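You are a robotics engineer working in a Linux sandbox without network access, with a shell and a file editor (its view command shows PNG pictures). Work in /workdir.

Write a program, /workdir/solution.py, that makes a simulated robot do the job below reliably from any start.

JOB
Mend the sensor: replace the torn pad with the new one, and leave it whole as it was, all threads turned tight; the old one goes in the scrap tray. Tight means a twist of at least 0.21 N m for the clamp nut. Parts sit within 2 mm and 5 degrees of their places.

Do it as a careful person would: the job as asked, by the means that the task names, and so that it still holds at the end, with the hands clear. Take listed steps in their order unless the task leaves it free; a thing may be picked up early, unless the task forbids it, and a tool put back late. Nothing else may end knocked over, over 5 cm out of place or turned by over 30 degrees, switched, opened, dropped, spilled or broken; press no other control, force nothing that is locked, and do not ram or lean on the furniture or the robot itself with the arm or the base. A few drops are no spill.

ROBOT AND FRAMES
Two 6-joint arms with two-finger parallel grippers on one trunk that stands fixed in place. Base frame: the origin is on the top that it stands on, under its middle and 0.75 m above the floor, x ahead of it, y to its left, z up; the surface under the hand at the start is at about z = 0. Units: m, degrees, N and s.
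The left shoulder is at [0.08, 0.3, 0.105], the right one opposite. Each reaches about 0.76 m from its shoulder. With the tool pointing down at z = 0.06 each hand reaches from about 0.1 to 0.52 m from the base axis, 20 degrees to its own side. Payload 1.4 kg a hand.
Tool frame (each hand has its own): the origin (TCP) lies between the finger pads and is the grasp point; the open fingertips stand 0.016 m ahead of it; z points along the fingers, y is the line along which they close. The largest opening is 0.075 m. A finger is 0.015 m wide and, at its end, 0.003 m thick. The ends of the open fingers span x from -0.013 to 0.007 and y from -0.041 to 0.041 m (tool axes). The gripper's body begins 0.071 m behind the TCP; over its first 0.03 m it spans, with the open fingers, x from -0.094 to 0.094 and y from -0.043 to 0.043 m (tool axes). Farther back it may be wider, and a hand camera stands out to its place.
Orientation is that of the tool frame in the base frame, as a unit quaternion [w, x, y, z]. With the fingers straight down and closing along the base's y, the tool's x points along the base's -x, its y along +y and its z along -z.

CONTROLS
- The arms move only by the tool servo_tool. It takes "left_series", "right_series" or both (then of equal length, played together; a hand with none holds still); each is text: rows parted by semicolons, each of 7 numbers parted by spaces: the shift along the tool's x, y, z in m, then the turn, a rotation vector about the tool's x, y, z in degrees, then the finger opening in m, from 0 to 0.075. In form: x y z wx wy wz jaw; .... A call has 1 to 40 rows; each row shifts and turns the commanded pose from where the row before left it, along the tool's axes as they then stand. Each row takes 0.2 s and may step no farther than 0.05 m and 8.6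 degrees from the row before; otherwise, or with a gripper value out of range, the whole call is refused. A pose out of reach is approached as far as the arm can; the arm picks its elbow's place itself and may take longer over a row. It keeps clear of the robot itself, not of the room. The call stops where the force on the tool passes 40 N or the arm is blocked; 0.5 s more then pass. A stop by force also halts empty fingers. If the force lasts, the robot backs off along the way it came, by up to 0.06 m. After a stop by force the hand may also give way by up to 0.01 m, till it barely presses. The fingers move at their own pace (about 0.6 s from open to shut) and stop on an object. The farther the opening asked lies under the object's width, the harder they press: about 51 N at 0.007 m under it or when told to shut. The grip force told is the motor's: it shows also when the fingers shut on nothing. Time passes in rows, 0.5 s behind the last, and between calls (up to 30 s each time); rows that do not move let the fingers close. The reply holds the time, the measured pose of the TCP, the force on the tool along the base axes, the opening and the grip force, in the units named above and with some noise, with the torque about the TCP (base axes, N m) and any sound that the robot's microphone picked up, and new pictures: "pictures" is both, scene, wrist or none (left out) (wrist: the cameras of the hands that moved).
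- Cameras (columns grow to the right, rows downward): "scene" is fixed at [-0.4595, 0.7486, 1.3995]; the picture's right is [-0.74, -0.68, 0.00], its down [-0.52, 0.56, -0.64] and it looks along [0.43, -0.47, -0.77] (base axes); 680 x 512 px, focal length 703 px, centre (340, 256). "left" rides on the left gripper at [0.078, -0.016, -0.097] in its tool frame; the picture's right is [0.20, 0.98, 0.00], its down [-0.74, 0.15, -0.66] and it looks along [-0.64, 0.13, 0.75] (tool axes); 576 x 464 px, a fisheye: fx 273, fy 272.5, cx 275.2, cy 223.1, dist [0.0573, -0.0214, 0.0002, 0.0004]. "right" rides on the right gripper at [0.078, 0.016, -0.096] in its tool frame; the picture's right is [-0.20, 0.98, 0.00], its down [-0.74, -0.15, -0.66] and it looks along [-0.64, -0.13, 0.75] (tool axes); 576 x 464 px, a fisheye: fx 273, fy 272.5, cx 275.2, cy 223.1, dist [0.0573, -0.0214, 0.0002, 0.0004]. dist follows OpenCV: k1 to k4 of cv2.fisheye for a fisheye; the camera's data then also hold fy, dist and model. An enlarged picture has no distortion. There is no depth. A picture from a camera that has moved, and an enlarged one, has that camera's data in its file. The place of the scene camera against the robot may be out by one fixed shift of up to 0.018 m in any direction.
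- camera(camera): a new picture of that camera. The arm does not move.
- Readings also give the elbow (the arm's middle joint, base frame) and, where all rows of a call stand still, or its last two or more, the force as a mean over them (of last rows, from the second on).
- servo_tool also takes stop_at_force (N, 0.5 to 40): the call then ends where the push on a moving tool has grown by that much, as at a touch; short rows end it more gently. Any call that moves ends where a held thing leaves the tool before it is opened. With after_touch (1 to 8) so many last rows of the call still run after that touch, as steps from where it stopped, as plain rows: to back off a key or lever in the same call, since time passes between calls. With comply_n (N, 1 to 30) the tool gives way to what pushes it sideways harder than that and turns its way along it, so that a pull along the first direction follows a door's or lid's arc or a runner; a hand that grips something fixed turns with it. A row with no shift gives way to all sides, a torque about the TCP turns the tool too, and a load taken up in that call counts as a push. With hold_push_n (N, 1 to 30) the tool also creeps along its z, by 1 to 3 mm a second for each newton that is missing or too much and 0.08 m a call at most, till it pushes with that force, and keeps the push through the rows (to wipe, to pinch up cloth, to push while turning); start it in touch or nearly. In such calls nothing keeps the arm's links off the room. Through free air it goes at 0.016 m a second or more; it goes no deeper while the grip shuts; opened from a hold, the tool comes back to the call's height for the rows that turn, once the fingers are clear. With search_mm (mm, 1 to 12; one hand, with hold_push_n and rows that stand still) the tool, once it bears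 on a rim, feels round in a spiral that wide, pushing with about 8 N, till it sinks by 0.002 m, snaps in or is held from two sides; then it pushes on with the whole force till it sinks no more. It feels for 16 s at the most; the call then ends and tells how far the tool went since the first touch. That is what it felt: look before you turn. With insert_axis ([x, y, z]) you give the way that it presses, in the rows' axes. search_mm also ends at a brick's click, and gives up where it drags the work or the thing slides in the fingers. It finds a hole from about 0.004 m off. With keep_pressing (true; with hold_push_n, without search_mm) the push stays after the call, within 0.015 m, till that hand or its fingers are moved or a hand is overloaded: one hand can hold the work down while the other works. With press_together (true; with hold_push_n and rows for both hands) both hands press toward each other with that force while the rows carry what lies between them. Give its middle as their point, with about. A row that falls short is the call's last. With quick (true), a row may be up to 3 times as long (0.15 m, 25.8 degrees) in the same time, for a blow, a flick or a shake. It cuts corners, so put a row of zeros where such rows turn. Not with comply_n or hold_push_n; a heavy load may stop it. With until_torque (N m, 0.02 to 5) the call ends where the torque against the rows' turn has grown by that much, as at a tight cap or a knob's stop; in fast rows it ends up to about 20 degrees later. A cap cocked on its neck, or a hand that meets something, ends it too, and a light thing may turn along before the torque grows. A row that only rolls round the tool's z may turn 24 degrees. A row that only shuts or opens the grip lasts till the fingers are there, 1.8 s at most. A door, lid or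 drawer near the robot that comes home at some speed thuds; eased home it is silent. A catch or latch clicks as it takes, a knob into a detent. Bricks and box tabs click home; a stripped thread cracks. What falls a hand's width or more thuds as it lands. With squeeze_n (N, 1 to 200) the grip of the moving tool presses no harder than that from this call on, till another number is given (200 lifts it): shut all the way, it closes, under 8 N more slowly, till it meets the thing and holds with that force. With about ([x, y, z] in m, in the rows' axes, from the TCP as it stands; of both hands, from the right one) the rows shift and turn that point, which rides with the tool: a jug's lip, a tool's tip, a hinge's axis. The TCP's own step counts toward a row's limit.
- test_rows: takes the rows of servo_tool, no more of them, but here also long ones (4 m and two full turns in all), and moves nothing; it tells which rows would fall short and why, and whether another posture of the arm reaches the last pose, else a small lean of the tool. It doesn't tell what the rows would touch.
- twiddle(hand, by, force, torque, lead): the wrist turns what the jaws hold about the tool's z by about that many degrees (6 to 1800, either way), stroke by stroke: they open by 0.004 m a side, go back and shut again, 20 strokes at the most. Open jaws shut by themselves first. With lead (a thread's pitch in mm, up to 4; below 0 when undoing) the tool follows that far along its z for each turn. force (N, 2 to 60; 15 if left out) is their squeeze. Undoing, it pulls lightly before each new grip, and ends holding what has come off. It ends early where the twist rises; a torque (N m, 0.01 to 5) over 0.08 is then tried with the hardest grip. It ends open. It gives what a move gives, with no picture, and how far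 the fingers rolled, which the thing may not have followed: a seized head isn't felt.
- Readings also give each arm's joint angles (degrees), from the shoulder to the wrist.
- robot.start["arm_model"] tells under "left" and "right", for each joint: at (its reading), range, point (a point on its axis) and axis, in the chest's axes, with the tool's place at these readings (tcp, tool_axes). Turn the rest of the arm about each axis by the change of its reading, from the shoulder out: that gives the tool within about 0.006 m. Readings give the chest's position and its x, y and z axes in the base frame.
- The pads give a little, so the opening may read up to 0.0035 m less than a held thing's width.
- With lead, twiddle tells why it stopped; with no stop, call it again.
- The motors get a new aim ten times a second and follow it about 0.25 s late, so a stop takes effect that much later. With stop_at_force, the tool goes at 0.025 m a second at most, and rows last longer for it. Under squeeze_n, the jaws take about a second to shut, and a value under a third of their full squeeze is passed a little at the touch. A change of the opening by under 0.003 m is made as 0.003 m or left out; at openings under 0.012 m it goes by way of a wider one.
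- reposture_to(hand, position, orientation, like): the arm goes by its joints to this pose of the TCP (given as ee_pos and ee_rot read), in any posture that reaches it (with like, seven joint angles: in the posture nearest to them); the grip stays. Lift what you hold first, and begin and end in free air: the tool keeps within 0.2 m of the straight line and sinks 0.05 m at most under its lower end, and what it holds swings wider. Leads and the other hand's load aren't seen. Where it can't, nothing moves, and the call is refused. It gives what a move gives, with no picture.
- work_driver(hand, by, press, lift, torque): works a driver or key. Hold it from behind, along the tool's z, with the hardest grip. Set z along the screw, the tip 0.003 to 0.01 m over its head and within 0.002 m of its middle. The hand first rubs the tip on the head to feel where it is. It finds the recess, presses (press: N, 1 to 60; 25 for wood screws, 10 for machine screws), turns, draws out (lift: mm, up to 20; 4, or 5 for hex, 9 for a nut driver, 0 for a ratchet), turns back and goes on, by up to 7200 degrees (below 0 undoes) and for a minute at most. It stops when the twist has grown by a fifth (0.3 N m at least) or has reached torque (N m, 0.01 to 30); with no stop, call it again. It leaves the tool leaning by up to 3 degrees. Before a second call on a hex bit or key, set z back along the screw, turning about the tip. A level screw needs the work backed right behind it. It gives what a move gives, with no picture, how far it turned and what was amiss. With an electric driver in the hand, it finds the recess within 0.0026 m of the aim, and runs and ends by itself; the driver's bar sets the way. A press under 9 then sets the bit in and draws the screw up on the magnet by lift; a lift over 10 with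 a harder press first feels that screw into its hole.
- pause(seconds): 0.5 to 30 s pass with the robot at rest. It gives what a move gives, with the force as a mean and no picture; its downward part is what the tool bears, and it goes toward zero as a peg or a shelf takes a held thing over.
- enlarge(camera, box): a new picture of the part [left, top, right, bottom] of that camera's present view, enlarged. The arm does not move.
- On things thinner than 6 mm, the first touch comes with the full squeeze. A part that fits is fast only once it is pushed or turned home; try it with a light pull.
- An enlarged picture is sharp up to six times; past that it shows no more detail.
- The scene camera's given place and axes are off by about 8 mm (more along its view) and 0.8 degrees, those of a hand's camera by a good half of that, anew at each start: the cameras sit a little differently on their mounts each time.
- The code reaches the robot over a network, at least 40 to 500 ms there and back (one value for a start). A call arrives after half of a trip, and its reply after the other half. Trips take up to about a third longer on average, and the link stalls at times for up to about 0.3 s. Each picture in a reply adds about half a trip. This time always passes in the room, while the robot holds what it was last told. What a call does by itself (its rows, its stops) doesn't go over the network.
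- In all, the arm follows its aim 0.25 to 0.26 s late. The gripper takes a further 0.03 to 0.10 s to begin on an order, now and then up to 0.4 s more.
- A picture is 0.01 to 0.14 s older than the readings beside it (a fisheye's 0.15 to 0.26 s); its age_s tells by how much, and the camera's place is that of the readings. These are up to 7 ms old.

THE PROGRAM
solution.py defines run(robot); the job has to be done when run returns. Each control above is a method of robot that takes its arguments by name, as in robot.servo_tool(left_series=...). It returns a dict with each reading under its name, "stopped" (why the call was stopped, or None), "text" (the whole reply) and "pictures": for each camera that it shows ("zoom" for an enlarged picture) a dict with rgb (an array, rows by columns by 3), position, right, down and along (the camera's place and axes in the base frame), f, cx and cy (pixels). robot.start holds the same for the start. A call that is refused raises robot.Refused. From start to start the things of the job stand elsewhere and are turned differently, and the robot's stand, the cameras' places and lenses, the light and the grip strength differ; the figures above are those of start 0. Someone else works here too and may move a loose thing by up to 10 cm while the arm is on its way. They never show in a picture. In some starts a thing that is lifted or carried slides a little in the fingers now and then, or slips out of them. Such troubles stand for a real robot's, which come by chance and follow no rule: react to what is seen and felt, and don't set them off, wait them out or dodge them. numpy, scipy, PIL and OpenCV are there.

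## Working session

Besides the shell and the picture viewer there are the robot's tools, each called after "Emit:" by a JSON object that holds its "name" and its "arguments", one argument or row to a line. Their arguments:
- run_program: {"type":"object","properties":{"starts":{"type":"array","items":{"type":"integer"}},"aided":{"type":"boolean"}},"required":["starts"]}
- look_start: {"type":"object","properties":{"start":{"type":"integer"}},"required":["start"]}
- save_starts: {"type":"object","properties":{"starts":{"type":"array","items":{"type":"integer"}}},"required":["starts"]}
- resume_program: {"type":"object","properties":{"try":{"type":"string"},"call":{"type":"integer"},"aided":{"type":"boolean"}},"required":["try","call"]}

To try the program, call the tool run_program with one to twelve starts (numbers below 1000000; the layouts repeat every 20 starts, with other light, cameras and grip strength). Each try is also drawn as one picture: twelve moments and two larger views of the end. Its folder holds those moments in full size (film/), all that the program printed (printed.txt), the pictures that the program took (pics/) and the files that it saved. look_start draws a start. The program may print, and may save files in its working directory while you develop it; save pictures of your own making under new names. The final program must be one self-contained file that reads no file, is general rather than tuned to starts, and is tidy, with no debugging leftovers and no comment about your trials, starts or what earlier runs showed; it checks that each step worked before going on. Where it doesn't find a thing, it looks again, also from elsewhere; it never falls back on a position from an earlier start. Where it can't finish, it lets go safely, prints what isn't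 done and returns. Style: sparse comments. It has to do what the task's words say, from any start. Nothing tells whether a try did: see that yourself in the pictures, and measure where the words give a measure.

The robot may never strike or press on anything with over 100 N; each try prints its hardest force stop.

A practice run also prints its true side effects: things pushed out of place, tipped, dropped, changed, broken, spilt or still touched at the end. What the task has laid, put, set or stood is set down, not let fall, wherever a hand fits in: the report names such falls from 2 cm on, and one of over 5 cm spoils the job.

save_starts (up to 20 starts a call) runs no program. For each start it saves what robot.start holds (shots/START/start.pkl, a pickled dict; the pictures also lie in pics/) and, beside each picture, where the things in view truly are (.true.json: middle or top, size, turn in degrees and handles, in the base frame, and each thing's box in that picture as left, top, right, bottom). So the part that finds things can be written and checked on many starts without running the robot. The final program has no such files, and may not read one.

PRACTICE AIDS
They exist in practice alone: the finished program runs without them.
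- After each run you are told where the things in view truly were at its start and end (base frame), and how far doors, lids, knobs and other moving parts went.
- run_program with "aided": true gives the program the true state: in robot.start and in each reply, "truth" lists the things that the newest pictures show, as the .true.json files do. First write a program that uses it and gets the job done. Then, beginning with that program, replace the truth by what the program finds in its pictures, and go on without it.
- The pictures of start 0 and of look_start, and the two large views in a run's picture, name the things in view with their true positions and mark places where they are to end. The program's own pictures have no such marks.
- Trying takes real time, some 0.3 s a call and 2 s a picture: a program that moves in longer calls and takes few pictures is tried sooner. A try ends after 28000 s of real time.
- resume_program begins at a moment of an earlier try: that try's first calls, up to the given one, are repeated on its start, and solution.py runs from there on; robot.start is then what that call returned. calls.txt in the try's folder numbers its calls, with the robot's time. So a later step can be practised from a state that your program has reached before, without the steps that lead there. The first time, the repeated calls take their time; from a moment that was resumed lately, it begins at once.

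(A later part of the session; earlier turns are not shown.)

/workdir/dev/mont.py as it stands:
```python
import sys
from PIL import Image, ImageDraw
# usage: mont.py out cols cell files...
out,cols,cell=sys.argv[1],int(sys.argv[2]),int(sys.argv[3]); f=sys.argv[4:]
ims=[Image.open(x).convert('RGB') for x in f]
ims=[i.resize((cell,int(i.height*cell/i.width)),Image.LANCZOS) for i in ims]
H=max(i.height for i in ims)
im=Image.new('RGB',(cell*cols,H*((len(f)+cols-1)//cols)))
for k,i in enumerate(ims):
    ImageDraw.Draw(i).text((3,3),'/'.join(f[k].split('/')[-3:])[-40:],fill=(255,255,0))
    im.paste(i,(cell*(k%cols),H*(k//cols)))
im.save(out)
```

Emit:
{"name": "run_program", "arguments": {
  "starts": [222,223,224,225,226,227,228,229,230,231,232,233]
}}

```text
start 222: the program ran to its end; ended at 1245 s after 714 calls; force stops 0; side effects: none; picture: runs/049_start222/film.png
truly, at the start (base frame, m): touch sensor middle [0.31, -0.006, 0.032], turned -131.0 degrees; pad middle [0.294, 0.416, 0.016], turned -173.0 degrees; clamp frame middle [0.31, -0.006, 0.052], turned -131.0 degrees; clamp nut middle [0.34, 0.028, 0.063], turned -131.0 degrees; clamp nut middle [0.28, -0.041, 0.063], turned -131.0 degrees; torn pad middle [0.31, -0.006, 0.052], turned -131.0 degrees; scrap top [0.317, -0.221, 0.004], turned -73.0 degrees; kitting board middle [0.328, 0.343, 0.004], turned -88.0 degrees; scrap tray middle [0.317, -0.221, 0.013], turned -73.0 degrees; violet test lamp middle [0.436, -0.436, 0.042], turned 142.0 degrees; test lamp switch middle [0.417, -0.461, 0.03], turned to 7.0 degrees (shut -7.0, open 7.0); leaflet middle [0.525, 0.1, 0.133], turned -90.0 degrees; small white box middle [0.481, 0.501, 0.034], turned -90.0 degrees;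 tracker power switch middle [0.445, -0.6, 0.051], turned to -7.0 degrees (shut -7.0, open 7.0); log key middle [0.445, -0.65, 0.048], slid to -0.0 (shut 0.0, open 0.005); calibration key middle [0.445, -0.7, 0.048], slid to -0.0 (shut 0.0, open 0.005)
truly, at the end (base frame, m): touch sensor middle [0.311, -0.007, 0.032], turned -130.0 degrees; pad middle [0.311, -0.007, 0.052], turned -130.0 degrees; clamp frame middle [0.311, -0.008, 0.051], turned -130.0 degrees; clamp nut middle [0.34, 0.028, 0.063], turned 49.0 degrees; clamp nut middle [0.281, -0.042, 0.063], turned 133.0 degrees; torn pad middle [0.318, -0.219, 0.013], turned 146.0 degrees; scrap top [0.317, -0.221, 0.004], turned -73.0 degrees; kitting board middle [0.328, 0.343, 0.004], turned -88.0 degrees; grey lead middle [0.076, -0.544, 0.011]; test lamp switch middle [0.417, -0.461, 0.03], turned to 7.0 degrees (shut -7.0, open 7.0); small white box middle [0.481, 0.501, 0.034], turned -90.0 degrees; grey plug middle [-0.022, -0.52, 0.015], turned -90.0 degrees; violet test lamp middle [0.436, -0.436, 0.042], turned 142.0 degrees; yellow lead middle [0.075, -0.638, 0.011]; scrap tray middle [0.317, -0.221, 0.013], turned -73.0 degrees; grey plug middle [-0.022, -0.568, 0.015], turned -90.0 degrees
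truly, parts that move: test lamp switch turns from -7 (shut) to 7 (open) degrees: 7 at the start, 7 to 7 on the way, 7 at the end; tracker power switch turns from -7 (shut) to 7 (open) degrees: -7 at the start, -7 to -7 on the way, -7 at the end; log key slides from 0 (shut) to 5 (open) mm: -0 at the start, -0 to -0 on the way, -0 at the end; calibration key slides from 0 (shut) to 5 (open) mm: -0 at the start, -0 to -0 on the way, -0 at the end; table scale tare button slides from 0 (shut) to 2 (open) mm: -0 at the start, -0 to -0 on the way, -0 at the end; record key slides from 0 (shut) to 5 (open) mm: -0 at the start, -0 to -0 on the way, -0 at the end; mailer box lid turns from 0 (shut) to 125 (open) degrees: -0 at the start, -0 to -0 on the way, -0 at the end
The sensor is mended.

start 223: the program ran to its end; ended at 1091 s after 726 calls; force stops 0; side effects: none; picture: runs/049_start223/film.png
truly, at the start (base frame, m): touch sensor middle [0.319, 0.085, 0.032], turned -88.0 degrees; pad middle [0.311, 0.324, 0.017], turned -92.0 degrees; clamp frame middle [0.319, 0.085, 0.052], turned -88.0 degrees; clamp nut middle [0.318, 0.131, 0.063], turned -88.0 degrees; clamp nut middle [0.321, 0.039, 0.063], turned -88.0 degrees; torn pad middle [0.319, 0.085, 0.052], turned -88.0 degrees; scrap top [0.326, -0.178, 0.004], turned -121.0 degrees; kitting board middle [0.356, 0.302, 0.004], turned -78.0 degrees; scrap tray middle [0.326, -0.178, 0.013], turned -121.0 degrees; small white box middle [0.531, 0.451, 0.034], turned -90.0 degrees; violet test lamp middle [0.486, -0.486, 0.042], turned 142.0 degrees; test lamp switch middle [0.467, -0.511, 0.03], turned to 7.0 degrees (shut -7.0, open 7.0); leaflet middle [0.558, 0.095, 0.133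], turned -90.0 degrees; tracker power switch middle [0.495, -0.65, 0.051], turned to -7.0 degrees (shut -7.0, open 7.0); log key middle [0.495, -0.7, 0.048], slid to -0.0 (shut 0.0, open 0.005)
truly, at the end (base frame, m): touch sensor middle [0.322, 0.086, 0.032], turned -90.0 degrees; pad middle [0.323, 0.086, 0.052], turned 90.0 degrees; clamp frame middle [0.322, 0.086, 0.051], turned -91.0 degrees; clamp nut middle [0.323, 0.132, 0.063], turned -75.0 degrees; clamp nut middle [0.322, 0.04, 0.063], turned 54.0 degrees; torn pad middle [0.33, -0.176, 0.013], turned -147.0 degrees; scrap top [0.326, -0.178, 0.004], turned -121.0 degrees; kitting board middle [0.356, 0.302, 0.004], turned -78.0 degrees; test lamp switch middle [0.467, -0.511, 0.03], turned to 7.0 degrees (shut -7.0, open 7.0); grey lead middle [0.126, -0.594, 0.011]; violet test lamp middle [0.486, -0.486, 0.042], turned 142.0 degrees; scrap tray middle [0.326, -0.178, 0.013], turned -121.0 degrees; table scale tare button middle [0.244, 0.72, 0.019], slid to -0.0 (shut 0.0, open 0.002); grey plug middle [0.028, -0.57, 0.015], turned -90.0 degrees; yellow lead middle [0.125, -0.688, 0.011]; grey plug middle [0.028, -0.618, 0.015], turned -90.0 degrees
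truly, parts that move: test lamp switch turns from -7 (shut) to 7 (open) degrees: 7 at the start, 7 to 7 on the way, 7 at the end; tracker power switch turns from -7 (shut) to 7 (open) degrees: -7 at the start, -7 to -7 on the way, -7 at the end; log key slides from 0 (shut) to 5 (open) mm: -0 at the start, -0 to -0 on the way, -0 at the end; table scale tare button slides from 0 (shut) to 2 (open) mm: -0 at the start, -0 to -0 on the way, -0 at the end; calibration key slides from 0 (shut) to 5 (open) mm: -0 at the start, -0 to -0 on the way, -0 at the end
The sensor is mended.

start 224: the program ran to its end; ended at 1233 s after 692 calls; force stops 0; side effects: none; picture: runs/049_start224/film.png
truly, at the start (base frame, m): touch sensor middle [0.214, 0.164, 0.032], turned -100.0 degrees; pad middle [0.311, 0.461, 0.009], turned -9.0 degrees; clamp frame middle [0.214, 0.164, 0.052], turned -100.0 degrees; clamp nut middle [0.222, 0.21, 0.063], turned -100.0 degrees; clamp nut middle [0.206, 0.119, 0.063], turned -100.0 degrees; torn pad middle [0.214, 0.164, 0.052], turned -100.0 degrees; scrap top [0.322, -0.265, 0.004], turned -83.0 degrees; kitting board middle [0.385, 0.35, 0.004], turned -107.0 degrees; scrap tray middle [0.322, -0.265, 0.013], turned -83.0 degrees; small white box middle [0.531, 0.451, 0.034], turned -90.0 degrees; violet test lamp middle [0.486, -0.486, 0.042], turned 142.0 degrees; test lamp switch middle [0.467, -0.511, 0.03], turned to 7.0 degrees (shut -7.0, open 7.0); leaflet middle [0.539, -0.023, 0.133], turned -95.0 degrees; tracker power switch middle [0.495, -0.65, 0.051], turned to -7.0 degrees (shut -7.0, open 7.0); log key middle [0.495, -0.7, 0.048], slid to -0.0 (shut 0.0, open 0.005)
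truly, at the end (base frame, m): touch sensor middle [0.215, 0.163, 0.032], turned -98.0 degrees; pad middle [0.215, 0.163, 0.052], turned -99.0 degrees; clamp frame middle [0.215, 0.163, 0.051], turned -99.0 degrees; clamp nut middle [0.222, 0.209, 0.063], turned 165.0 degrees; clamp nut middle [0.208, 0.118, 0.063], turned 141.0 degrees; torn pad middle [0.321, -0.269, 0.013], turned -177.0 degrees; scrap top [0.323, -0.265, 0.004], turned -83.0 degrees; grey lead middle [0.126, -0.594, 0.011]; scrap tray middle [0.323, -0.265, 0.013], turned -83.0 degrees; kitting board middle [0.385, 0.35, 0.004], turned -107.0 degrees; grey plug middle [0.028, -0.57, 0.015], turned -90.0 degrees; grey plug middle [0.028, -0.618, 0.015], turned -90.0 degrees; violet test lamp middle [0.486, -0.486, 0.042], turned 142.0 degrees; yellow lead middle [0.125, -0.688, 0.011]; yellow plug middle [0.028, -0.664, 0.015], turned -90.0 degrees; table scale tare button middle [0.244, 0.72, 0.019], slid to -0.0 (shut 0.0, open 0.002)
truly, parts that move: test lamp switch turns from -7 (shut) to 7 (open) degrees: 7 at the start, 7 to 7 on the way, 7 at the end; tracker power switch turns from -7 (shut) to 7 (open) degrees: -7 at the start, -7 to -7 on the way, -7 at the end; log key slides from 0 (shut) to 5 (open) mm: -0 at the start, -0 to -0 on the way, -0 at the end; calibration key slides from 0 (shut) to 5 (open) mm: -0 at the start, -0 to -0 on the way, -0 at the end; table scale tare button slides from 0 (shut) to 2 (open) mm: -0 at the start, -0 to -0 on the way, -0 at the end
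The sensor is mended.

start 225: the program ran to its end; ended at 1148 s after 735 calls; force stops 0; side effects: none; picture: runs/049_start225/film.png
truly, at the start (base frame, m): touch sensor middle [0.277, 0.047, 0.032], turned -54.0 degrees; pad middle [0.241, 0.278, 0.017], turned 43.0 degrees; clamp frame middle [0.277, 0.047, 0.052], turned -54.0 degrees; clamp nut middle [0.25, 0.085, 0.063], turned -54.0 degrees; clamp nut middle [0.303, 0.01, 0.063], turned -54.0 degrees; torn pad middle [0.277, 0.047, 0.052], turned -54.0 degrees; scrap top [0.296, -0.301, 0.004], turned -106.0 degrees; scrap tray middle [0.296, -0.301, 0.013], turned -106.0 degrees; small white box middle [0.481, 0.401, 0.034], turned -90.0 degrees; kitting board middle [0.267, 0.303, 0.004], turned -104.0 degrees; violet test lamp middle [0.436, -0.536, 0.042], turned 142.0 degrees; test lamp switch middle [0.417, -0.561, 0.03], turned to 7.0 degrees (shut -7.0, open 7.0); leaflet middle [0.509, -0.011, 0.133], turned -88.0 degrees; mailer box lid middle [0.74, -0.097, 0.075], turned to -0.0 degrees (shut 0.0, open 125.0); tracker power switch middle [0.445, -0.7, 0.051], turned to -7.0 degrees (shut -7.0, open 7.0); blue marker box middle [0.665, -0.62, 0.034], turned -102.0 degrees
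truly, at the end (base frame, m): touch sensor middle [0.277, 0.047, 0.032], turned -55.0 degrees; pad middle [0.277, 0.048, 0.052], turned -55.0 degrees; clamp frame middle [0.278, 0.047, 0.051], turned -55.0 degrees; clamp nut middle [0.25, 0.085, 0.063], turned 175.0 degrees; clamp nut middle [0.304, 0.01, 0.063], turned 117.0 degrees; torn pad middle [0.296, -0.3, 0.013], turned -122.0 degrees; scrap top [0.296, -0.301, 0.004], turned -106.0 degrees; kitting board middle [0.267, 0.302, 0.004], turned -104.0 degrees; scrap tray middle [0.296, -0.301, 0.013], turned -106.0 degrees; grey lead middle [0.076, -0.644, 0.011]; small white box middle [0.481, 0.401, 0.034], turned -90.0 degrees; test lamp switch middle [0.417, -0.561, 0.03], turned to 7.0 degrees (shut -7.0, open 7.0); table scale tare button middle [0.194, 0.67, 0.019], slid to -0.0 (shut 0.0, open 0.002); violet test lamp middle [0.436, -0.536, 0.042], turned 142.0 degrees; grey plug middle [-0.022, -0.62, 0.015], turned -90.0 degrees; table scale middle [0.28, 0.725, 0.009], turned -90.0 degrees
truly, parts that move: test lamp switch turns from -7 (shut) to 7 (open) degrees: 7 at the start, 7 to 7 on the way, 7 at the end; mailer box lid turns from 0 (shut) to 125 (open) degrees: -0 at the start, -0 to -0 on the way, -0 at the end; tracker power switch turns from -7 (shut) to 7 (open) degrees: -7 at the start, -7 to -7 on the way, -7 at the end; table scale tare button slides from 0 (shut) to 2 (open) mm: -0 at the start, -0 to -0 on the way, -0 at the end
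Looking again: the clamp nut does not go in
The sensor is mended.

start 226: the program ran to its end; ended at 1385 s after 670 calls; force stops 0; side effects: none; picture: runs/049_start226/film.png
truly, at the start (base frame, m): touch sensor middle [0.319, -0.09, 0.032], turned -130.0 degrees; pad middle [0.415, 0.252, 0.017], turned -113.0 degrees; clamp frame middle [0.319, -0.09, 0.052], turned -130.0 degrees; clamp nut middle [0.349, -0.054, 0.063], turned -130.0 degrees; clamp nut middle [0.29, -0.125, 0.063], turned -130.0 degrees; torn pad middle [0.319, -0.09, 0.052], turned -130.0 degrees; scrap top [0.319, -0.322, 0.004], turned -66.0 degrees; scrap tray middle [0.319, -0.322, 0.013], turned -66.0 degrees; kitting board middle [0.384, 0.197, 0.004], turned -79.0 degrees; small white box middle [0.531, 0.351, 0.034], turned -90.0 degrees; leaflet middle [0.547, -0.122, 0.133], turned -85.0 degrees; violet test lamp middle [0.486, -0.586, 0.042], turned 142.0 degrees; test lamp switch middle [0.467, -0.611, 0.03], turned to 7.0 degrees (shut -7.0, open 7.0); table scale middle [0.33, 0.675, 0.009], turned -90.0 degrees; mailer box lid middle [0.79, -0.147, 0.075], turned to -0.0 degrees (shut 0.0, open 125.0)
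truly, at the end (base frame, m): touch sensor middle [0.32, -0.09, 0.032], turned -129.0 degrees; pad middle [0.32, -0.09, 0.052], turned -130.0 degrees; clamp frame middle [0.32, -0.09, 0.051], turned -130.0 degrees; clamp nut middle [0.349, -0.055, 0.063], turned 75.0 degrees; clamp nut middle [0.29, -0.126, 0.063], turned -130.0 degrees; torn pad middle [0.319, -0.32, 0.013], turned 119.0 degrees; scrap top [0.319, -0.322, 0.004], turned -66.0 degrees; scrap tray middle [0.319, -0.322, 0.013], turned -66.0 degrees; table scale tare button middle [0.244, 0.62, 0.019], slid to -0.0 (shut 0.0, open 0.002); grey lead middle [0.126, -0.694, 0.011]; table scale middle [0.33, 0.675, 0.009], turned -90.0 degrees; grey plug middle [0.028, -0.67, 0.015], turned -90.0 degrees; kitting board middle [0.384, 0.197, 0.004], turned -79.0 degrees; test lamp switch middle [0.467, -0.611, 0.03], turned to 7.0 degrees (shut -7.0, open 7.0); violet test lamp middle [0.486, -0.586, 0.042], turned 142.0 degrees; small white box middle [0.531, 0.351, 0.034], turned -90.0 degrees
truly, parts that move: test lamp switch turns from -7 (shut) to 7 (open) degrees: 7 at the start, 7 to 7 on the way, 7 at the end; mailer box lid turns from 0 (shut) to 125 (open) degrees: -0 at the start, -0 to -0 on the way, -0 at the end; tracker power switch turns from -7 (shut) to 7 (open) degrees: -7 at the start, -7 to -7 on the way, -7 at the end; table scale tare button slides from 0 (shut) to 2 (open) mm: -0 at the start, -0 to -0 on the way, -0 at the end
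The sensor is mended.

start 227: the program ran to its end; ended at 1252 s after 727 calls; force stops 0; side effects: none; picture: runs/049_start227/film.png
truly, at the start (base frame, m): touch sensor middle [0.311, 0.038, 0.032], turned -128.0 degrees; pad middle [0.301, 0.362, 0.014], turned 77.0 degrees; clamp frame middle [0.311, 0.038, 0.052], turned -128.0 degrees; clamp nut middle [0.339, 0.074, 0.063], turned -128.0 degrees; clamp nut middle [0.282, 0.002, 0.063], turned -128.0 degrees; torn pad middle [0.311, 0.038, 0.052], turned -128.0 degrees; scrap top [0.311, -0.312, 0.004], turned -99.0 degrees; small white box middle [0.481, 0.351, 0.034], turned -90.0 degrees; scrap tray middle [0.311, -0.312, 0.013], turned -99.0 degrees; kitting board middle [0.293, 0.27, 0.004], turned -108.0 degrees; leaflet middle [0.525, -0.05, 0.133], turned -90.0 degrees; violet test lamp middle [0.436, -0.586, 0.042], turned 142.0 degrees; test lamp switch middle [0.417, -0.611, 0.03], turned to 7.0 degrees (shut -7.0, open 7.0); mailer box lid middle [0.74, -0.147, 0.075], turned to -0.0 degrees (shut 0.0, open 125.0); table scale middle [0.28, 0.675, 0.009], turned -90.0 degrees; large mailer box middle [0.772, -0.148, 0.041], turned -91.0 degrees
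truly, at the end (base frame, m): touch sensor middle [0.311, 0.038, 0.032], turned -128.0 degrees; pad middle [0.311, 0.038, 0.052], turned -129.0 degrees; clamp frame middle [0.312, 0.038, 0.051], turned -128.0 degrees; clamp nut middle [0.339, 0.074, 0.063], turned 10.0 degrees; clamp nut middle [0.282, 0.002, 0.063], turned 50.0 degrees; torn pad middle [0.313, -0.315, 0.013], turned 179.0 degrees; scrap top [0.311, -0.312, 0.004], turned -99.0 degrees; scrap tray middle [0.311, -0.312, 0.013], turned -99.0 degrees; kitting board middle [0.293, 0.27, 0.004], turned -108.0 degrees; table scale middle [0.28, 0.675, 0.009], turned -90.0 degrees; test lamp switch middle [0.417, -0.611, 0.03], turned to 7.0 degrees (shut -7.0, open 7.0); violet test lamp middle [0.436, -0.586, 0.042], turned 142.0 degrees; small white box middle [0.481, 0.351, 0.034], turned -90.0 degrees; grey lead middle [0.076, -0.694, 0.011]; grey plug middle [-0.022, -0.67, 0.015], turned -90.0 degrees; tracker power switch middle [0.445, -0.75, 0.051], turned to -7.0 degrees (shut -7.0, open 7.0)
truly, parts that move: test lamp switch turns from -7 (shut) to 7 (open) degrees: 7 at the start, 7 to 7 on the way, 7 at the end; mailer box lid turns from 0 (shut) to 125 (open) degrees: -0 at the start, -0 to -0 on the way, -0 at the end; tracker power switch turns from -7 (shut) to 7 (open) degrees: -7 at the start, -7 to -7 on the way, -7 at the end; table scale tare button slides from 0 (shut) to 2 (open) mm: -0 at the start, -0 to -0 on the way, -0 at the end
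Looking again: the clamp nut does not go in
The sensor is mended.

start 228: the program ran to its end; ended at 1275 s after 661 calls; force stops 0; side effects: none; picture: runs/049_start228/film.png
truly, at the start (base frame, m): touch sensor middle [0.304, -0.062, 0.032], turned -71.0 degrees; pad middle [0.4, 0.158, 0.016], turned -72.0 degrees; clamp frame middle [0.304, -0.062, 0.052], turned -71.0 degrees; clamp nut middle [0.289, -0.018, 0.063], turned -71.0 degrees; clamp nut middle [0.319, -0.105, 0.063], turned -71.0 degrees; torn pad middle [0.304, -0.062, 0.052], turned -71.0 degrees; scrap top [0.351, -0.289, 0.004], turned -92.0 degrees; scrap tray middle [0.351, -0.289, 0.013], turned -92.0 degrees; kitting board middle [0.331, 0.225, 0.004], turned -84.0 degrees; small white box middle [0.531, 0.351, 0.034], turned -90.0 degrees; leaflet middle [0.546, -0.112, 0.133], turned -95.0 degrees; violet test lamp middle [0.486, -0.586, 0.042], turned 142.0 degrees; test lamp switch middle [0.467, -0.611, 0.03], turned to 7.0 degrees (shut -7.0, open 7.0); table scale middle [0.33, 0.675, 0.009], turned -90.0 degrees; mailer box lid middle [0.79, -0.147, 0.075], turned to -0.0 degrees (shut 0.0, open 125.0)
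truly, at the end (base frame, m): touch sensor middle [0.305, -0.062, 0.032], turned -71.0 degrees; pad middle [0.305, -0.062, 0.052], turned -71.0 degrees; clamp frame middle [0.305, -0.063, 0.051], turned -71.0 degrees; clamp nut middle [0.29, -0.018, 0.063], turned -174.0 degrees; clamp nut middle [0.32, -0.105, 0.063], turned -106.0 degrees; torn pad middle [0.353, -0.294, 0.013], turned -90.0 degrees; scrap top [0.351, -0.289, 0.004], turned -92.0 degrees; table scale tare button middle [0.244, 0.62, 0.019], slid to -0.0 (shut 0.0, open 0.002); scrap tray middle [0.351, -0.289, 0.013], turned -92.0 degrees; kitting board middle [0.331, 0.225, 0.004], turned -84.0 degrees; table scale middle [0.33, 0.675, 0.009], turned -90.0 degrees; grey lead middle [0.126, -0.694, 0.011]; test lamp switch middle [0.467, -0.611, 0.03], turned to 7.0 degrees (shut -7.0, open 7.0); violet test lamp middle [0.486, -0.586, 0.042], turned 142.0 degrees; grey plug middle [0.028, -0.67, 0.015], turned -90.0 degrees; small white box middle [0.531, 0.351, 0.034], turned -90.0 degrees
truly, parts that move: test lamp switch turns from -7 (shut) to 7 (open) degrees: 7 at the start, 7 to 7 on the way, 7 at the end; mailer box lid turns from 0 (shut) to 125 (open) degrees: -0 at the start, -0 to -0 on the way, -0 at the end; table scale tare button slides from 0 (shut) to 2 (open) mm: -0 at the start, -0 to -0 on the way, -0 at the end
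The sensor is mended.

start 229: the program ran to its end; ended at 1172 s after 703 calls; force stops 0; side effects: none; picture: runs/049_start229/film.png
truly, at the start (base frame, m): touch sensor middle [0.215, -0.018, 0.032], turned -131.0 degrees; pad middle [0.273, 0.138, 0.009], turned 25.0 degrees; clamp frame middle [0.215, -0.018, 0.052], turned -131.0 degrees; clamp nut middle [0.245, 0.016, 0.063], turned -131.0 degrees; clamp nut middle [0.185, -0.053, 0.063], turned -131.0 degrees; torn pad middle [0.215, -0.018, 0.052], turned -131.0 degrees; scrap top [0.258, -0.347, 0.004], turned -95.0 degrees; small white box middle [0.481, 0.351, 0.034], turned -90.0 degrees; kitting board middle [0.295, 0.286, 0.004], turned -111.0 degrees; leaflet middle [0.505, -0.056, 0.133], turned -93.0 degrees; scrap tray middle [0.258, -0.347, 0.013], turned -95.0 degrees; mailer box lid middle [0.74, -0.147, 0.075], turned to -0.0 degrees (shut 0.0, open 125.0); violet test lamp middle [0.436, -0.586, 0.042], turned 142.0 degrees; large mailer box middle [0.772, -0.148, 0.041], turned -91.0 degrees; test lamp switch middle [0.417, -0.611, 0.03], turned to 7.0 degrees (shut -7.0, open 7.0); table scale middle [0.28, 0.675, 0.009], turned -90.0 degrees
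truly, at the end (base frame, m): touch sensor middle [0.215, -0.019, 0.032], turned -131.0 degrees; pad middle [0.216, -0.019, 0.052], turned -131.0 degrees; clamp frame middle [0.216, -0.019, 0.051], turned -131.0 degrees; clamp nut middle [0.246, 0.016, 0.063], turned 98.0 degrees; clamp nut middle [0.185, -0.054, 0.063], turned 146.0 degrees; torn pad middle [0.258, -0.351, 0.013], turned 151.0 degrees; scrap top [0.258, -0.347, 0.004], turned -95.0 degrees; scrap tray middle [0.258, -0.347, 0.013], turned -95.0 degrees; kitting board middle [0.295, 0.286, 0.004], turned -111.0 degrees; table scale tare button middle [0.194, 0.62, 0.019], slid to -0.0 (shut 0.0, open 0.002); table scale middle [0.28, 0.675, 0.009], turned -90.0 degrees; test lamp switch middle [0.417, -0.611, 0.03], turned to 7.0 degrees (shut -7.0, open 7.0); violet test lamp middle [0.436, -0.586, 0.042], turned 142.0 degrees; small white box middle [0.481, 0.351, 0.034], turned -90.0 degrees; grey lead middle [0.076, -0.694, 0.011]; grey plug middle [-0.022, -0.67, 0.015], turned -90.0 degrees
truly, parts that move: mailer box lid turns from 0 (shut) to 125 (open) degrees: -0 at the start, -0 to -0 on the way, -0 at the end; test lamp switch turns from -7 (shut) to 7 (open) degrees: 7 at the start, 7 to 7 on the way, 7 at the end; tracker power switch turns from -7 (shut) to 7 (open) degrees: -7 at the start, -7 to -7 on the way, -7 at the end; log key slides from 0 (shut) to 5 (open) mm: -0 at the start, -0 to -0 on the way, -0 at the end; table scale tare button slides from 0 (shut) to 2 (open) mm: -0 at the start, -0 to -0 on the way, -0 at the end
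The sensor is mended.

start 230: the program ran to its end; ended at 1117 s after 688 calls; force stops 0; side effects: none; picture: runs/049_start230/film.png
truly, at the start (base frame, m): touch sensor middle [0.279, 0.006, 0.032], turned -32.0 degrees; pad middle [0.278, 0.362, 0.017], turned -130.0 degrees; clamp frame middle [0.279, 0.006, 0.052], turned -32.0 degrees; clamp nut middle [0.24, 0.03, 0.063], turned -32.0 degrees; clamp nut middle [0.318, -0.018, 0.063], turned -32.0 degrees; torn pad middle [0.279, 0.006, 0.052], turned -32.0 degrees; scrap top [0.346, -0.21, 0.004], turned -106.0 degrees; kitting board middle [0.294, 0.311, 0.004], turned -124.0 degrees; scrap tray middle [0.346, -0.21, 0.013], turned -106.0 degrees; small white box middle [0.481, 0.451, 0.034], turned -90.0 degrees; leaflet middle [0.519, 0.127, 0.133], turned -91.0 degrees; violet test lamp middle [0.436, -0.486, 0.042], turned 142.0 degrees; test lamp switch middle [0.417, -0.511, 0.03], turned to 7.0 degrees (shut -7.0, open 7.0); tracker power switch middle [0.445, -0.65, 0.051], turned to -7.0 degrees (shut -7.0, open 7.0); blue marker box middle [0.665, -0.57, 0.034], turned -102.0 degrees; log key middle [0.445, -0.7, 0.048], slid to -0.0 (shut 0.0, open 0.005)
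truly, at the end (base frame, m): touch sensor middle [0.28, 0.005, 0.032], turned -33.0 degrees; pad middle [0.28, 0.005, 0.052], turned 147.0 degrees; clamp frame middle [0.28, 0.004, 0.051], turned -32.0 degrees; clamp nut middle [0.241, 0.029, 0.063], turned -134.0 degrees; clamp nut middle [0.318, -0.02, 0.063], turned 115.0 degrees; torn pad middle [0.348, -0.211, 0.013], turned -118.0 degrees; scrap top [0.346, -0.21, 0.004], turned -106.0 degrees; kitting board middle [0.294, 0.311, 0.004], turned -124.0 degrees; test lamp switch middle [0.417, -0.511, 0.03], turned to 7.0 degrees (shut -7.0, open 7.0); violet test lamp middle [0.436, -0.486, 0.042], turned 142.0 degrees; grey lead middle [0.076, -0.594, 0.011]; scrap tray middle [0.346, -0.21, 0.013], turned -106.0 degrees; small white box middle [0.481, 0.451, 0.034], turned -90.0 degrees; tracker power switch middle [0.445, -0.65, 0.051], turned to -7.0 degrees (shut -7.0, open 7.0); grey plug middle [-0.022, -0.57, 0.015], turned -90.0 degrees; yellow lead middle [0.075, -0.688, 0.011]
truly, parts that move: test lamp switch turns from -7 (shut) to 7 (open) degrees: 7 at the start, 7 to 7 on the way, 7 at the end; tracker power switch turns from -7 (shut) to 7 (open) degrees: -7 at the start, -7 to -7 on the way, -7 at the end; log key slides from 0 (shut) to 5 (open) mm: -0 at the start, -0 to -0 on the way, -0 at the end; calibration key slides from 0 (shut) to 5 (open) mm: -0 at the start, -0 to -0 on the way, -0 at the end; table scale tare button slides from 0 (shut) to 2 (open) mm: -0 at the start, -0 to -0 on the way, -0 at the end; mailer box lid turns from 0 (shut) to 125 (open) degrees: -0 at the start, -0 to -0 on the way, -0 at the end
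The sensor is mended.

start 231: the program ran to its end; ended at 1145 s after 761 calls; force stops 0; side effects: none; picture: runs/049_start231/film.png
truly, at the start (base frame, m): touch sensor middle [0.357, 0.054, 0.032], turned -82.0 degrees; pad middle [0.405, 0.238, 0.009], turned 77.0 degrees; clamp frame middle [0.357, 0.054, 0.052], turned -82.0 degrees; clamp nut middle [0.35, 0.1, 0.063], turned -82.0 degrees; clamp nut middle [0.363, 0.009, 0.063], turned -82.0 degrees; torn pad middle [0.357, 0.054, 0.052], turned -82.0 degrees; scrap top [0.323, -0.255, 0.004], turned -128.0 degrees; scrap tray middle [0.323, -0.255, 0.013], turned -128.0 degrees; kitting board middle [0.298, 0.381, 0.004], turned -73.0 degrees; small white box middle [0.531, 0.451, 0.034], turned -90.0 degrees; violet test lamp middle [0.486, -0.486, 0.042], turned 142.0 degrees; test lamp switch middle [0.467, -0.511, 0.03], turned to 7.0 degrees (shut -7.0, open 7.0); leaflet middle [0.563, 0.001, 0.133], turned -93.0 degrees; tracker power switch middle [0.495, -0.65, 0.051], turned to -7.0 degrees (shut -7.0, open 7.0); log key middle [0.495, -0.7, 0.048], slid to -0.0 (shut 0.0, open 0.005)
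truly, at the end (base frame, m): touch sensor middle [0.358, 0.054, 0.032], turned -83.0 degrees; pad middle [0.358, 0.054, 0.052], turned 97.0 degrees; clamp frame middle [0.358, 0.054, 0.051], turned -82.0 degrees; clamp nut middle [0.352, 0.1, 0.063], turned -84.0 degrees; clamp nut middle [0.364, 0.008, 0.063], turned -119.0 degrees; torn pad middle [0.327, -0.255, 0.013], turned -180.0 degrees; scrap top [0.323, -0.255, 0.004], turned -128.0 degrees; kitting board middle [0.298, 0.381, 0.004], turned -73.0 degrees; grey lead middle [0.126, -0.594, 0.011]; scrap tray middle [0.323, -0.255, 0.013], turned -128.0 degrees; grey plug middle [0.028, -0.57, 0.015], turned -90.0 degrees; violet test lamp middle [0.486, -0.486, 0.042], turned 142.0 degrees; grey plug middle [0.028, -0.618, 0.015], turned -90.0 degrees; yellow lead middle [0.125, -0.688, 0.011]; small white box middle [0.531, 0.451, 0.034], turned -90.0 degrees; yellow plug middle [0.028, -0.664, 0.015], turned -90.0 degrees
truly, parts that move: test lamp switch turns from -7 (shut) to 7 (open) degrees: 7 at the start, 7 to 7 on the way, 7 at the end; tracker power switch turns from -7 (shut) to 7 (open) degrees: -7 at the start, -7 to -7 on the way, -7 at the end; log key slides from 0 (shut) to 5 (open) mm: -0 at the start, -0 to -0 on the way, -0 at the end; calibration key slides from 0 (shut) to 5 (open) mm: -0 at the start, -0 to -0 on the way, -0 at the end; table scale tare button slides from 0 (shut) to 2 (open) mm: -0 at the start, -0 to -0 on the way, -0 at the end; mailer box lid turns from 0 (shut) to 125 (open) degrees: -0 at the start, -0 to -0 on the way, -0 at the end
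Looking again: the clamp nut slipped out of the fingers
The sensor is mended.

start 232: the program ran to its end; ended at 1622 s after 878 calls; force stops 0; side effects: none; picture: runs/049_start232/film.png
truly, at the start (base frame, m): touch sensor middle [0.164, -0.037, 0.032], turned -60.0 degrees; pad middle [0.272, 0.297, 0.017], turned 62.0 degrees; clamp frame middle [0.164, -0.037, 0.052], turned -60.0 degrees; clamp nut middle [0.141, 0.003, 0.063], turned -60.0 degrees; clamp nut middle [0.187, -0.077, 0.063], turned -60.0 degrees; torn pad middle [0.164, -0.037, 0.052], turned -60.0 degrees; scrap top [0.315, -0.282, 0.004], turned -94.0 degrees; scrap tray middle [0.315, -0.282, 0.013], turned -94.0 degrees; small white box middle [0.481, 0.401, 0.034], turned -90.0 degrees; kitting board middle [0.263, 0.225, 0.004], turned -99.0 degrees; violet test lamp middle [0.436, -0.536, 0.042], turned 142.0 degrees; test lamp switch middle [0.417, -0.561, 0.03], turned to 7.0 degrees (shut -7.0, open 7.0); leaflet middle [0.509, -0.014, 0.133], turned -92.0 degrees; mailer box lid middle [0.74, -0.097, 0.075], turned to -0.0 degrees (shut 0.0, open 125.0); tracker power switch middle [0.445, -0.7, 0.051], turned to -7.0 degrees (shut -7.0, open 7.0); blue marker box middle [0.665, -0.62, 0.034], turned -102.0 degrees
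truly, at the end (base frame, m): touch sensor middle [0.165, -0.035, 0.032], turned -61.0 degrees; pad middle [0.165, -0.035, 0.052], turned -61.0 degrees; clamp frame middle [0.165, -0.035, 0.051], turned -60.0 degrees; clamp nut middle [0.142, 0.005, 0.063], turned 31.0 degrees; clamp nut middle [0.187, -0.076, 0.063], turned -127.0 degrees; torn pad middle [0.318, -0.282, 0.013], turned -120.0 degrees; scrap top [0.315, -0.282, 0.004], turned -94.0 degrees; scrap tray middle [0.315, -0.282, 0.013], turned -94.0 degrees; kitting board middle [0.263, 0.225, 0.004], turned -99.0 degrees; test lamp switch middle [0.417, -0.561, 0.03], turned to 7.0 degrees (shut -7.0, open 7.0); violet test lamp middle [0.436, -0.536, 0.042], turned 142.0 degrees; small white box middle [0.481, 0.401, 0.034], turned -90.0 degrees; grey lead middle [0.076, -0.644, 0.011]; grey plug middle [-0.022, -0.62, 0.015], turned -90.0 degrees; tracker power switch middle [0.445, -0.7, 0.051], turned to -7.0 degrees (shut -7.0, open 7.0); grey plug middle [-0.022, -0.668, 0.015], turned -90.0 degrees
truly, parts that move: test lamp switch turns from -7 (shut) to 7 (open) degrees: 7 at the start, 7 to 7 on the way, 7 at the end; mailer box lid turns from 0 (shut) to 125 (open) degrees: -0 at the start, -0 to -0 on the way, -0 at the end; tracker power switch turns from -7 (shut) to 7 (open) degrees: -7 at the start, -7 to -7 on the way, -7 at the end; table scale tare button slides from 0 (shut) to 2 (open) mm: -0 at the start, -0 to -0 on the way, -0 at the end
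Looking again: the clamp nut is not where it was
The sensor is mended.

start 233: the program ran to its end; ended at 1457 s after 977 calls; force stops 0; side effects: none; picture: runs/049_start233/film.png
truly, at the start (base frame, m): touch sensor middle [0.378, -0.008, 0.032], turned -102.0 degrees; pad middle [0.299, 0.254, 0.017], turned -100.0 degrees; clamp frame middle [0.378, -0.008, 0.052], turned -102.0 degrees; clamp nut middle [0.387, 0.037, 0.063], turned -102.0 degrees; clamp nut middle [0.368, -0.053, 0.063], turned -102.0 degrees; torn pad middle [0.378, -0.008, 0.052], turned -102.0 degrees; scrap top [0.406, -0.413, 0.004], turned -102.0 degrees; small white box middle [0.531, 0.301, 0.034], turned -90.0 degrees; scrap tray middle [0.406, -0.413, 0.013], turned -102.0 degrees; kitting board middle [0.306, 0.2, 0.004], turned -108.0 degrees; leaflet middle [0.575, -0.1, 0.133], turned -90.0 degrees; table scale middle [0.33, 0.625, 0.009], turned -90.0 degrees; violet test lamp middle [0.486, -0.636, 0.042], turned 142.0 degrees; test lamp switch middle [0.467, -0.661, 0.03], turned to 7.0 degrees (shut -7.0, open 7.0); mailer box lid middle [0.79, -0.197, 0.075], turned to -0.0 degrees (shut 0.0, open 125.0); red marker box middle [0.615, 0.64, 0.034], turned -76.0 degrees
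truly, at the end (base frame, m): touch sensor middle [0.378, -0.008, 0.032], turned -102.0 degrees; pad middle [0.378, -0.008, 0.052], turned 78.0 degrees; clamp frame middle [0.378, -0.008, 0.051], turned -102.0 degrees; clamp nut middle [0.387, 0.037, 0.063], turned 56.0 degrees; clamp nut middle [0.368, -0.053, 0.063], turned -165.0 degrees; torn pad middle [0.403, -0.412, 0.013], turned 88.0 degrees; scrap top [0.406, -0.413, 0.004], turned -102.0 degrees; table scale tare button middle [0.244, 0.57, 0.019], slid to -0.0 (shut 0.0, open 0.002); scrap tray middle [0.406, -0.413, 0.013], turned -102.0 degrees; table scale middle [0.33, 0.625, 0.009], turned -90.0 degrees; kitting board middle [0.306, 0.2, 0.004], turned -108.0 degrees; grey lead middle [0.126, -0.744, 0.011]; small white box middle [0.531, 0.301, 0.034], turned -90.0 degrees; grey plug middle [0.028, -0.72, 0.015], turned -90.0 degrees; test lamp switch middle [0.467, -0.661, 0.03], turned to 7.0 degrees (shut -7.0, open 7.0); violet test lamp middle [0.486, -0.636, 0.042], turned 142.0 degrees
truly, parts that move: test lamp switch turns from -7 (shut) to 7 (open) degrees: 7 at the start, 7 to 7 on the way, 7 at the end; mailer box lid turns from 0 (shut) to 125 (open) degrees: -0 at the start, -0 to -0 on the way, -0 at the end; table scale tare button slides from 0 (shut) to 2 (open) mm: -0 at the start, -0 to -0 on the way, -0 at the end; tracker power switch turns from -7 (shut) to 7 (open) degrees: -7 at the start, -7 to -7 on the way, -7 at the end
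The sensor is mended.
```

```bash
cd /workdir; cmp solution.py dev/sol_v15.py && echo same; L=""; for d in runs/049_*; do L="$L $(ls $d/pics/*.png | sort -V | tail -2 | head -1)"; done; python dev/mont.py pics/end.png 4 330 $L; for d in runs/049_*; do echo $d $(cat $d/printed.txt | tr '\n' '|'); done; grep -n "#" solution.py | cut -c1-140; head -30 solution.py; grep -n -i "trial\|debug\|earlier\|start [0-9]\|TODO" solution.py
```

```text
same
runs/049_start222 The sensor is mended.|
runs/049_start223 The sensor is mended.|
runs/049_start224 The sensor is mended.|
runs/049_start225 Looking again: the clamp nut does not go in|The sensor is mended.|
runs/049_start226 The sensor is mended.|
runs/049_start227 Looking again: the clamp nut does not go in|The sensor is mended.|
runs/049_start228 The sensor is mended.|
runs/049_start229 The sensor is mended.|
runs/049_start230 The sensor is mended.|
runs/049_start231 Looking again: the clamp nut slipped out of the fingers|The sensor is mended.|
runs/049_start232 Looking again: the clamp nut is not where it was|The sensor is mended.|
runs/049_start233 The sensor is mended.|
29:# ---------------------------------------------------------------- poses
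110:# ---------------------------------------------------------------- pictures and edge matching
356:# ---------------------------------------------------------------- shapes (mm)
412:# A finger's outline as the hand camera sees it: x, distance from its gripping face, z.
433:# ---------------------------------------------------------------- finding the parts
601:# ---------------------------------------------------------------- one arm
907:# ---------------------------------------------------------------- the things
1289:# ---------------------------------------------------------------- the job
1333:    # ------------------------------------------------------------ looking
1484:    # ------------------------------------------------------------ planning
1562:    # ------------------------------------------------------------ handling
1709:    # ------------------------------------------------------------ threads
1823:    # ------------------------------------------------------------ steps
"""Replace the torn gel pad of the touch sensor.

The hand cameras are matched against edge models of the parts; the same matches calibrate
the arms. Lengths are in metres, except the dimensions of prisms and outlines (mm).
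"""
from collections import Counter, deque
from functools import lru_cache
from itertools import permutations, product

import cv2
import numpy as np
from scipy.ndimage import gaussian_filter1d
from scipy.optimize import least_squares
from scipy.spatial import cKDTree
from scipy.spatial.transform import Rotation

MM = 1e-3
DEG = np.pi / 180


class Failed(Exception):
    """A step cannot be carried out."""


class Retry(Exception):
    """A step went wrong in a way that looking again can mend."""


# ---------------------------------------------------------------- poses
```

View /workdir/pics/end.png

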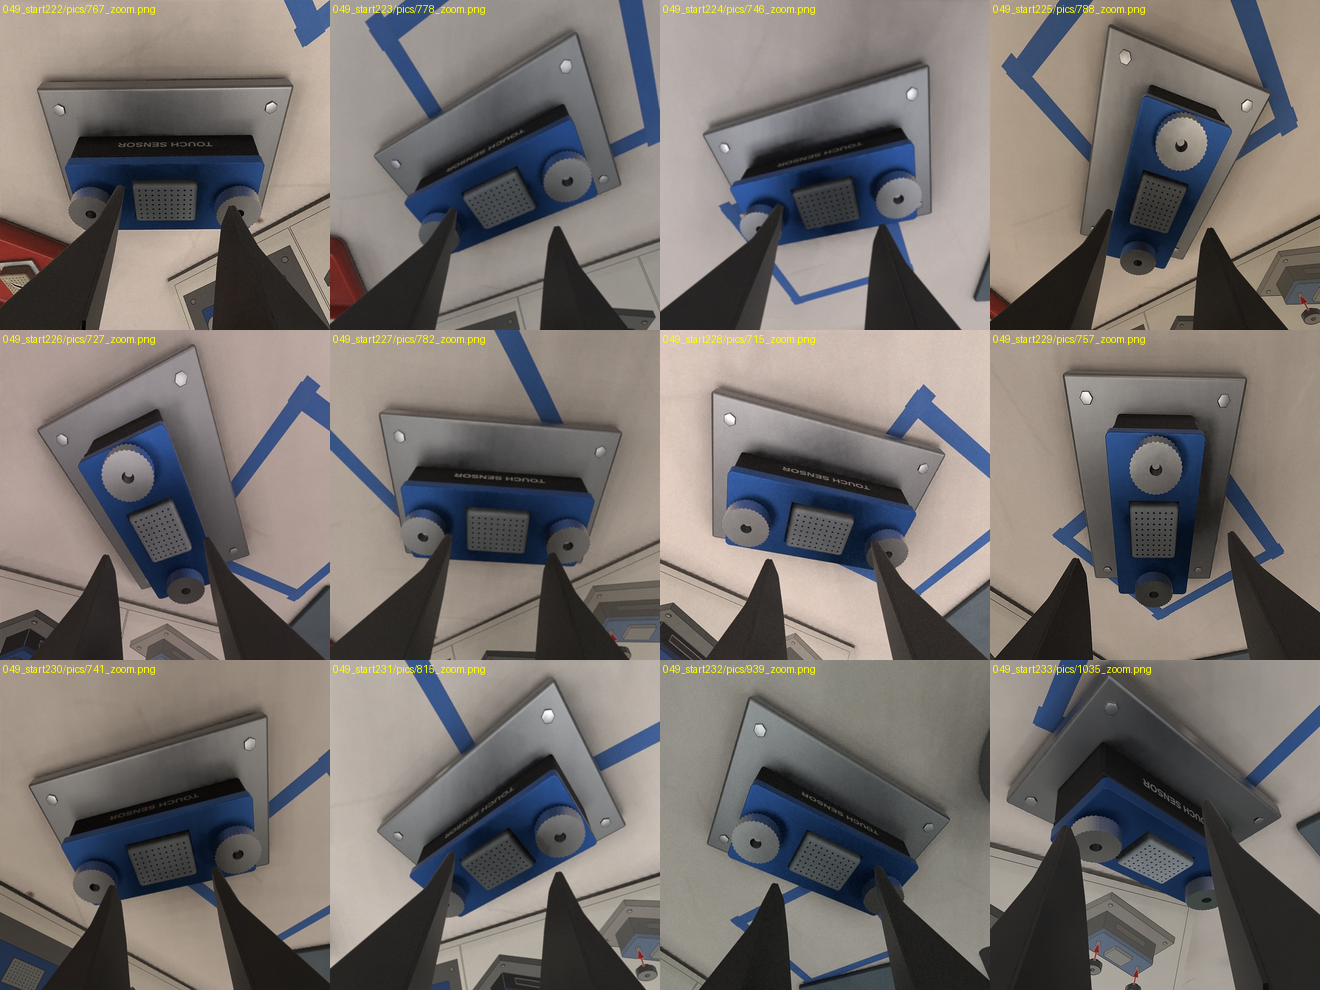

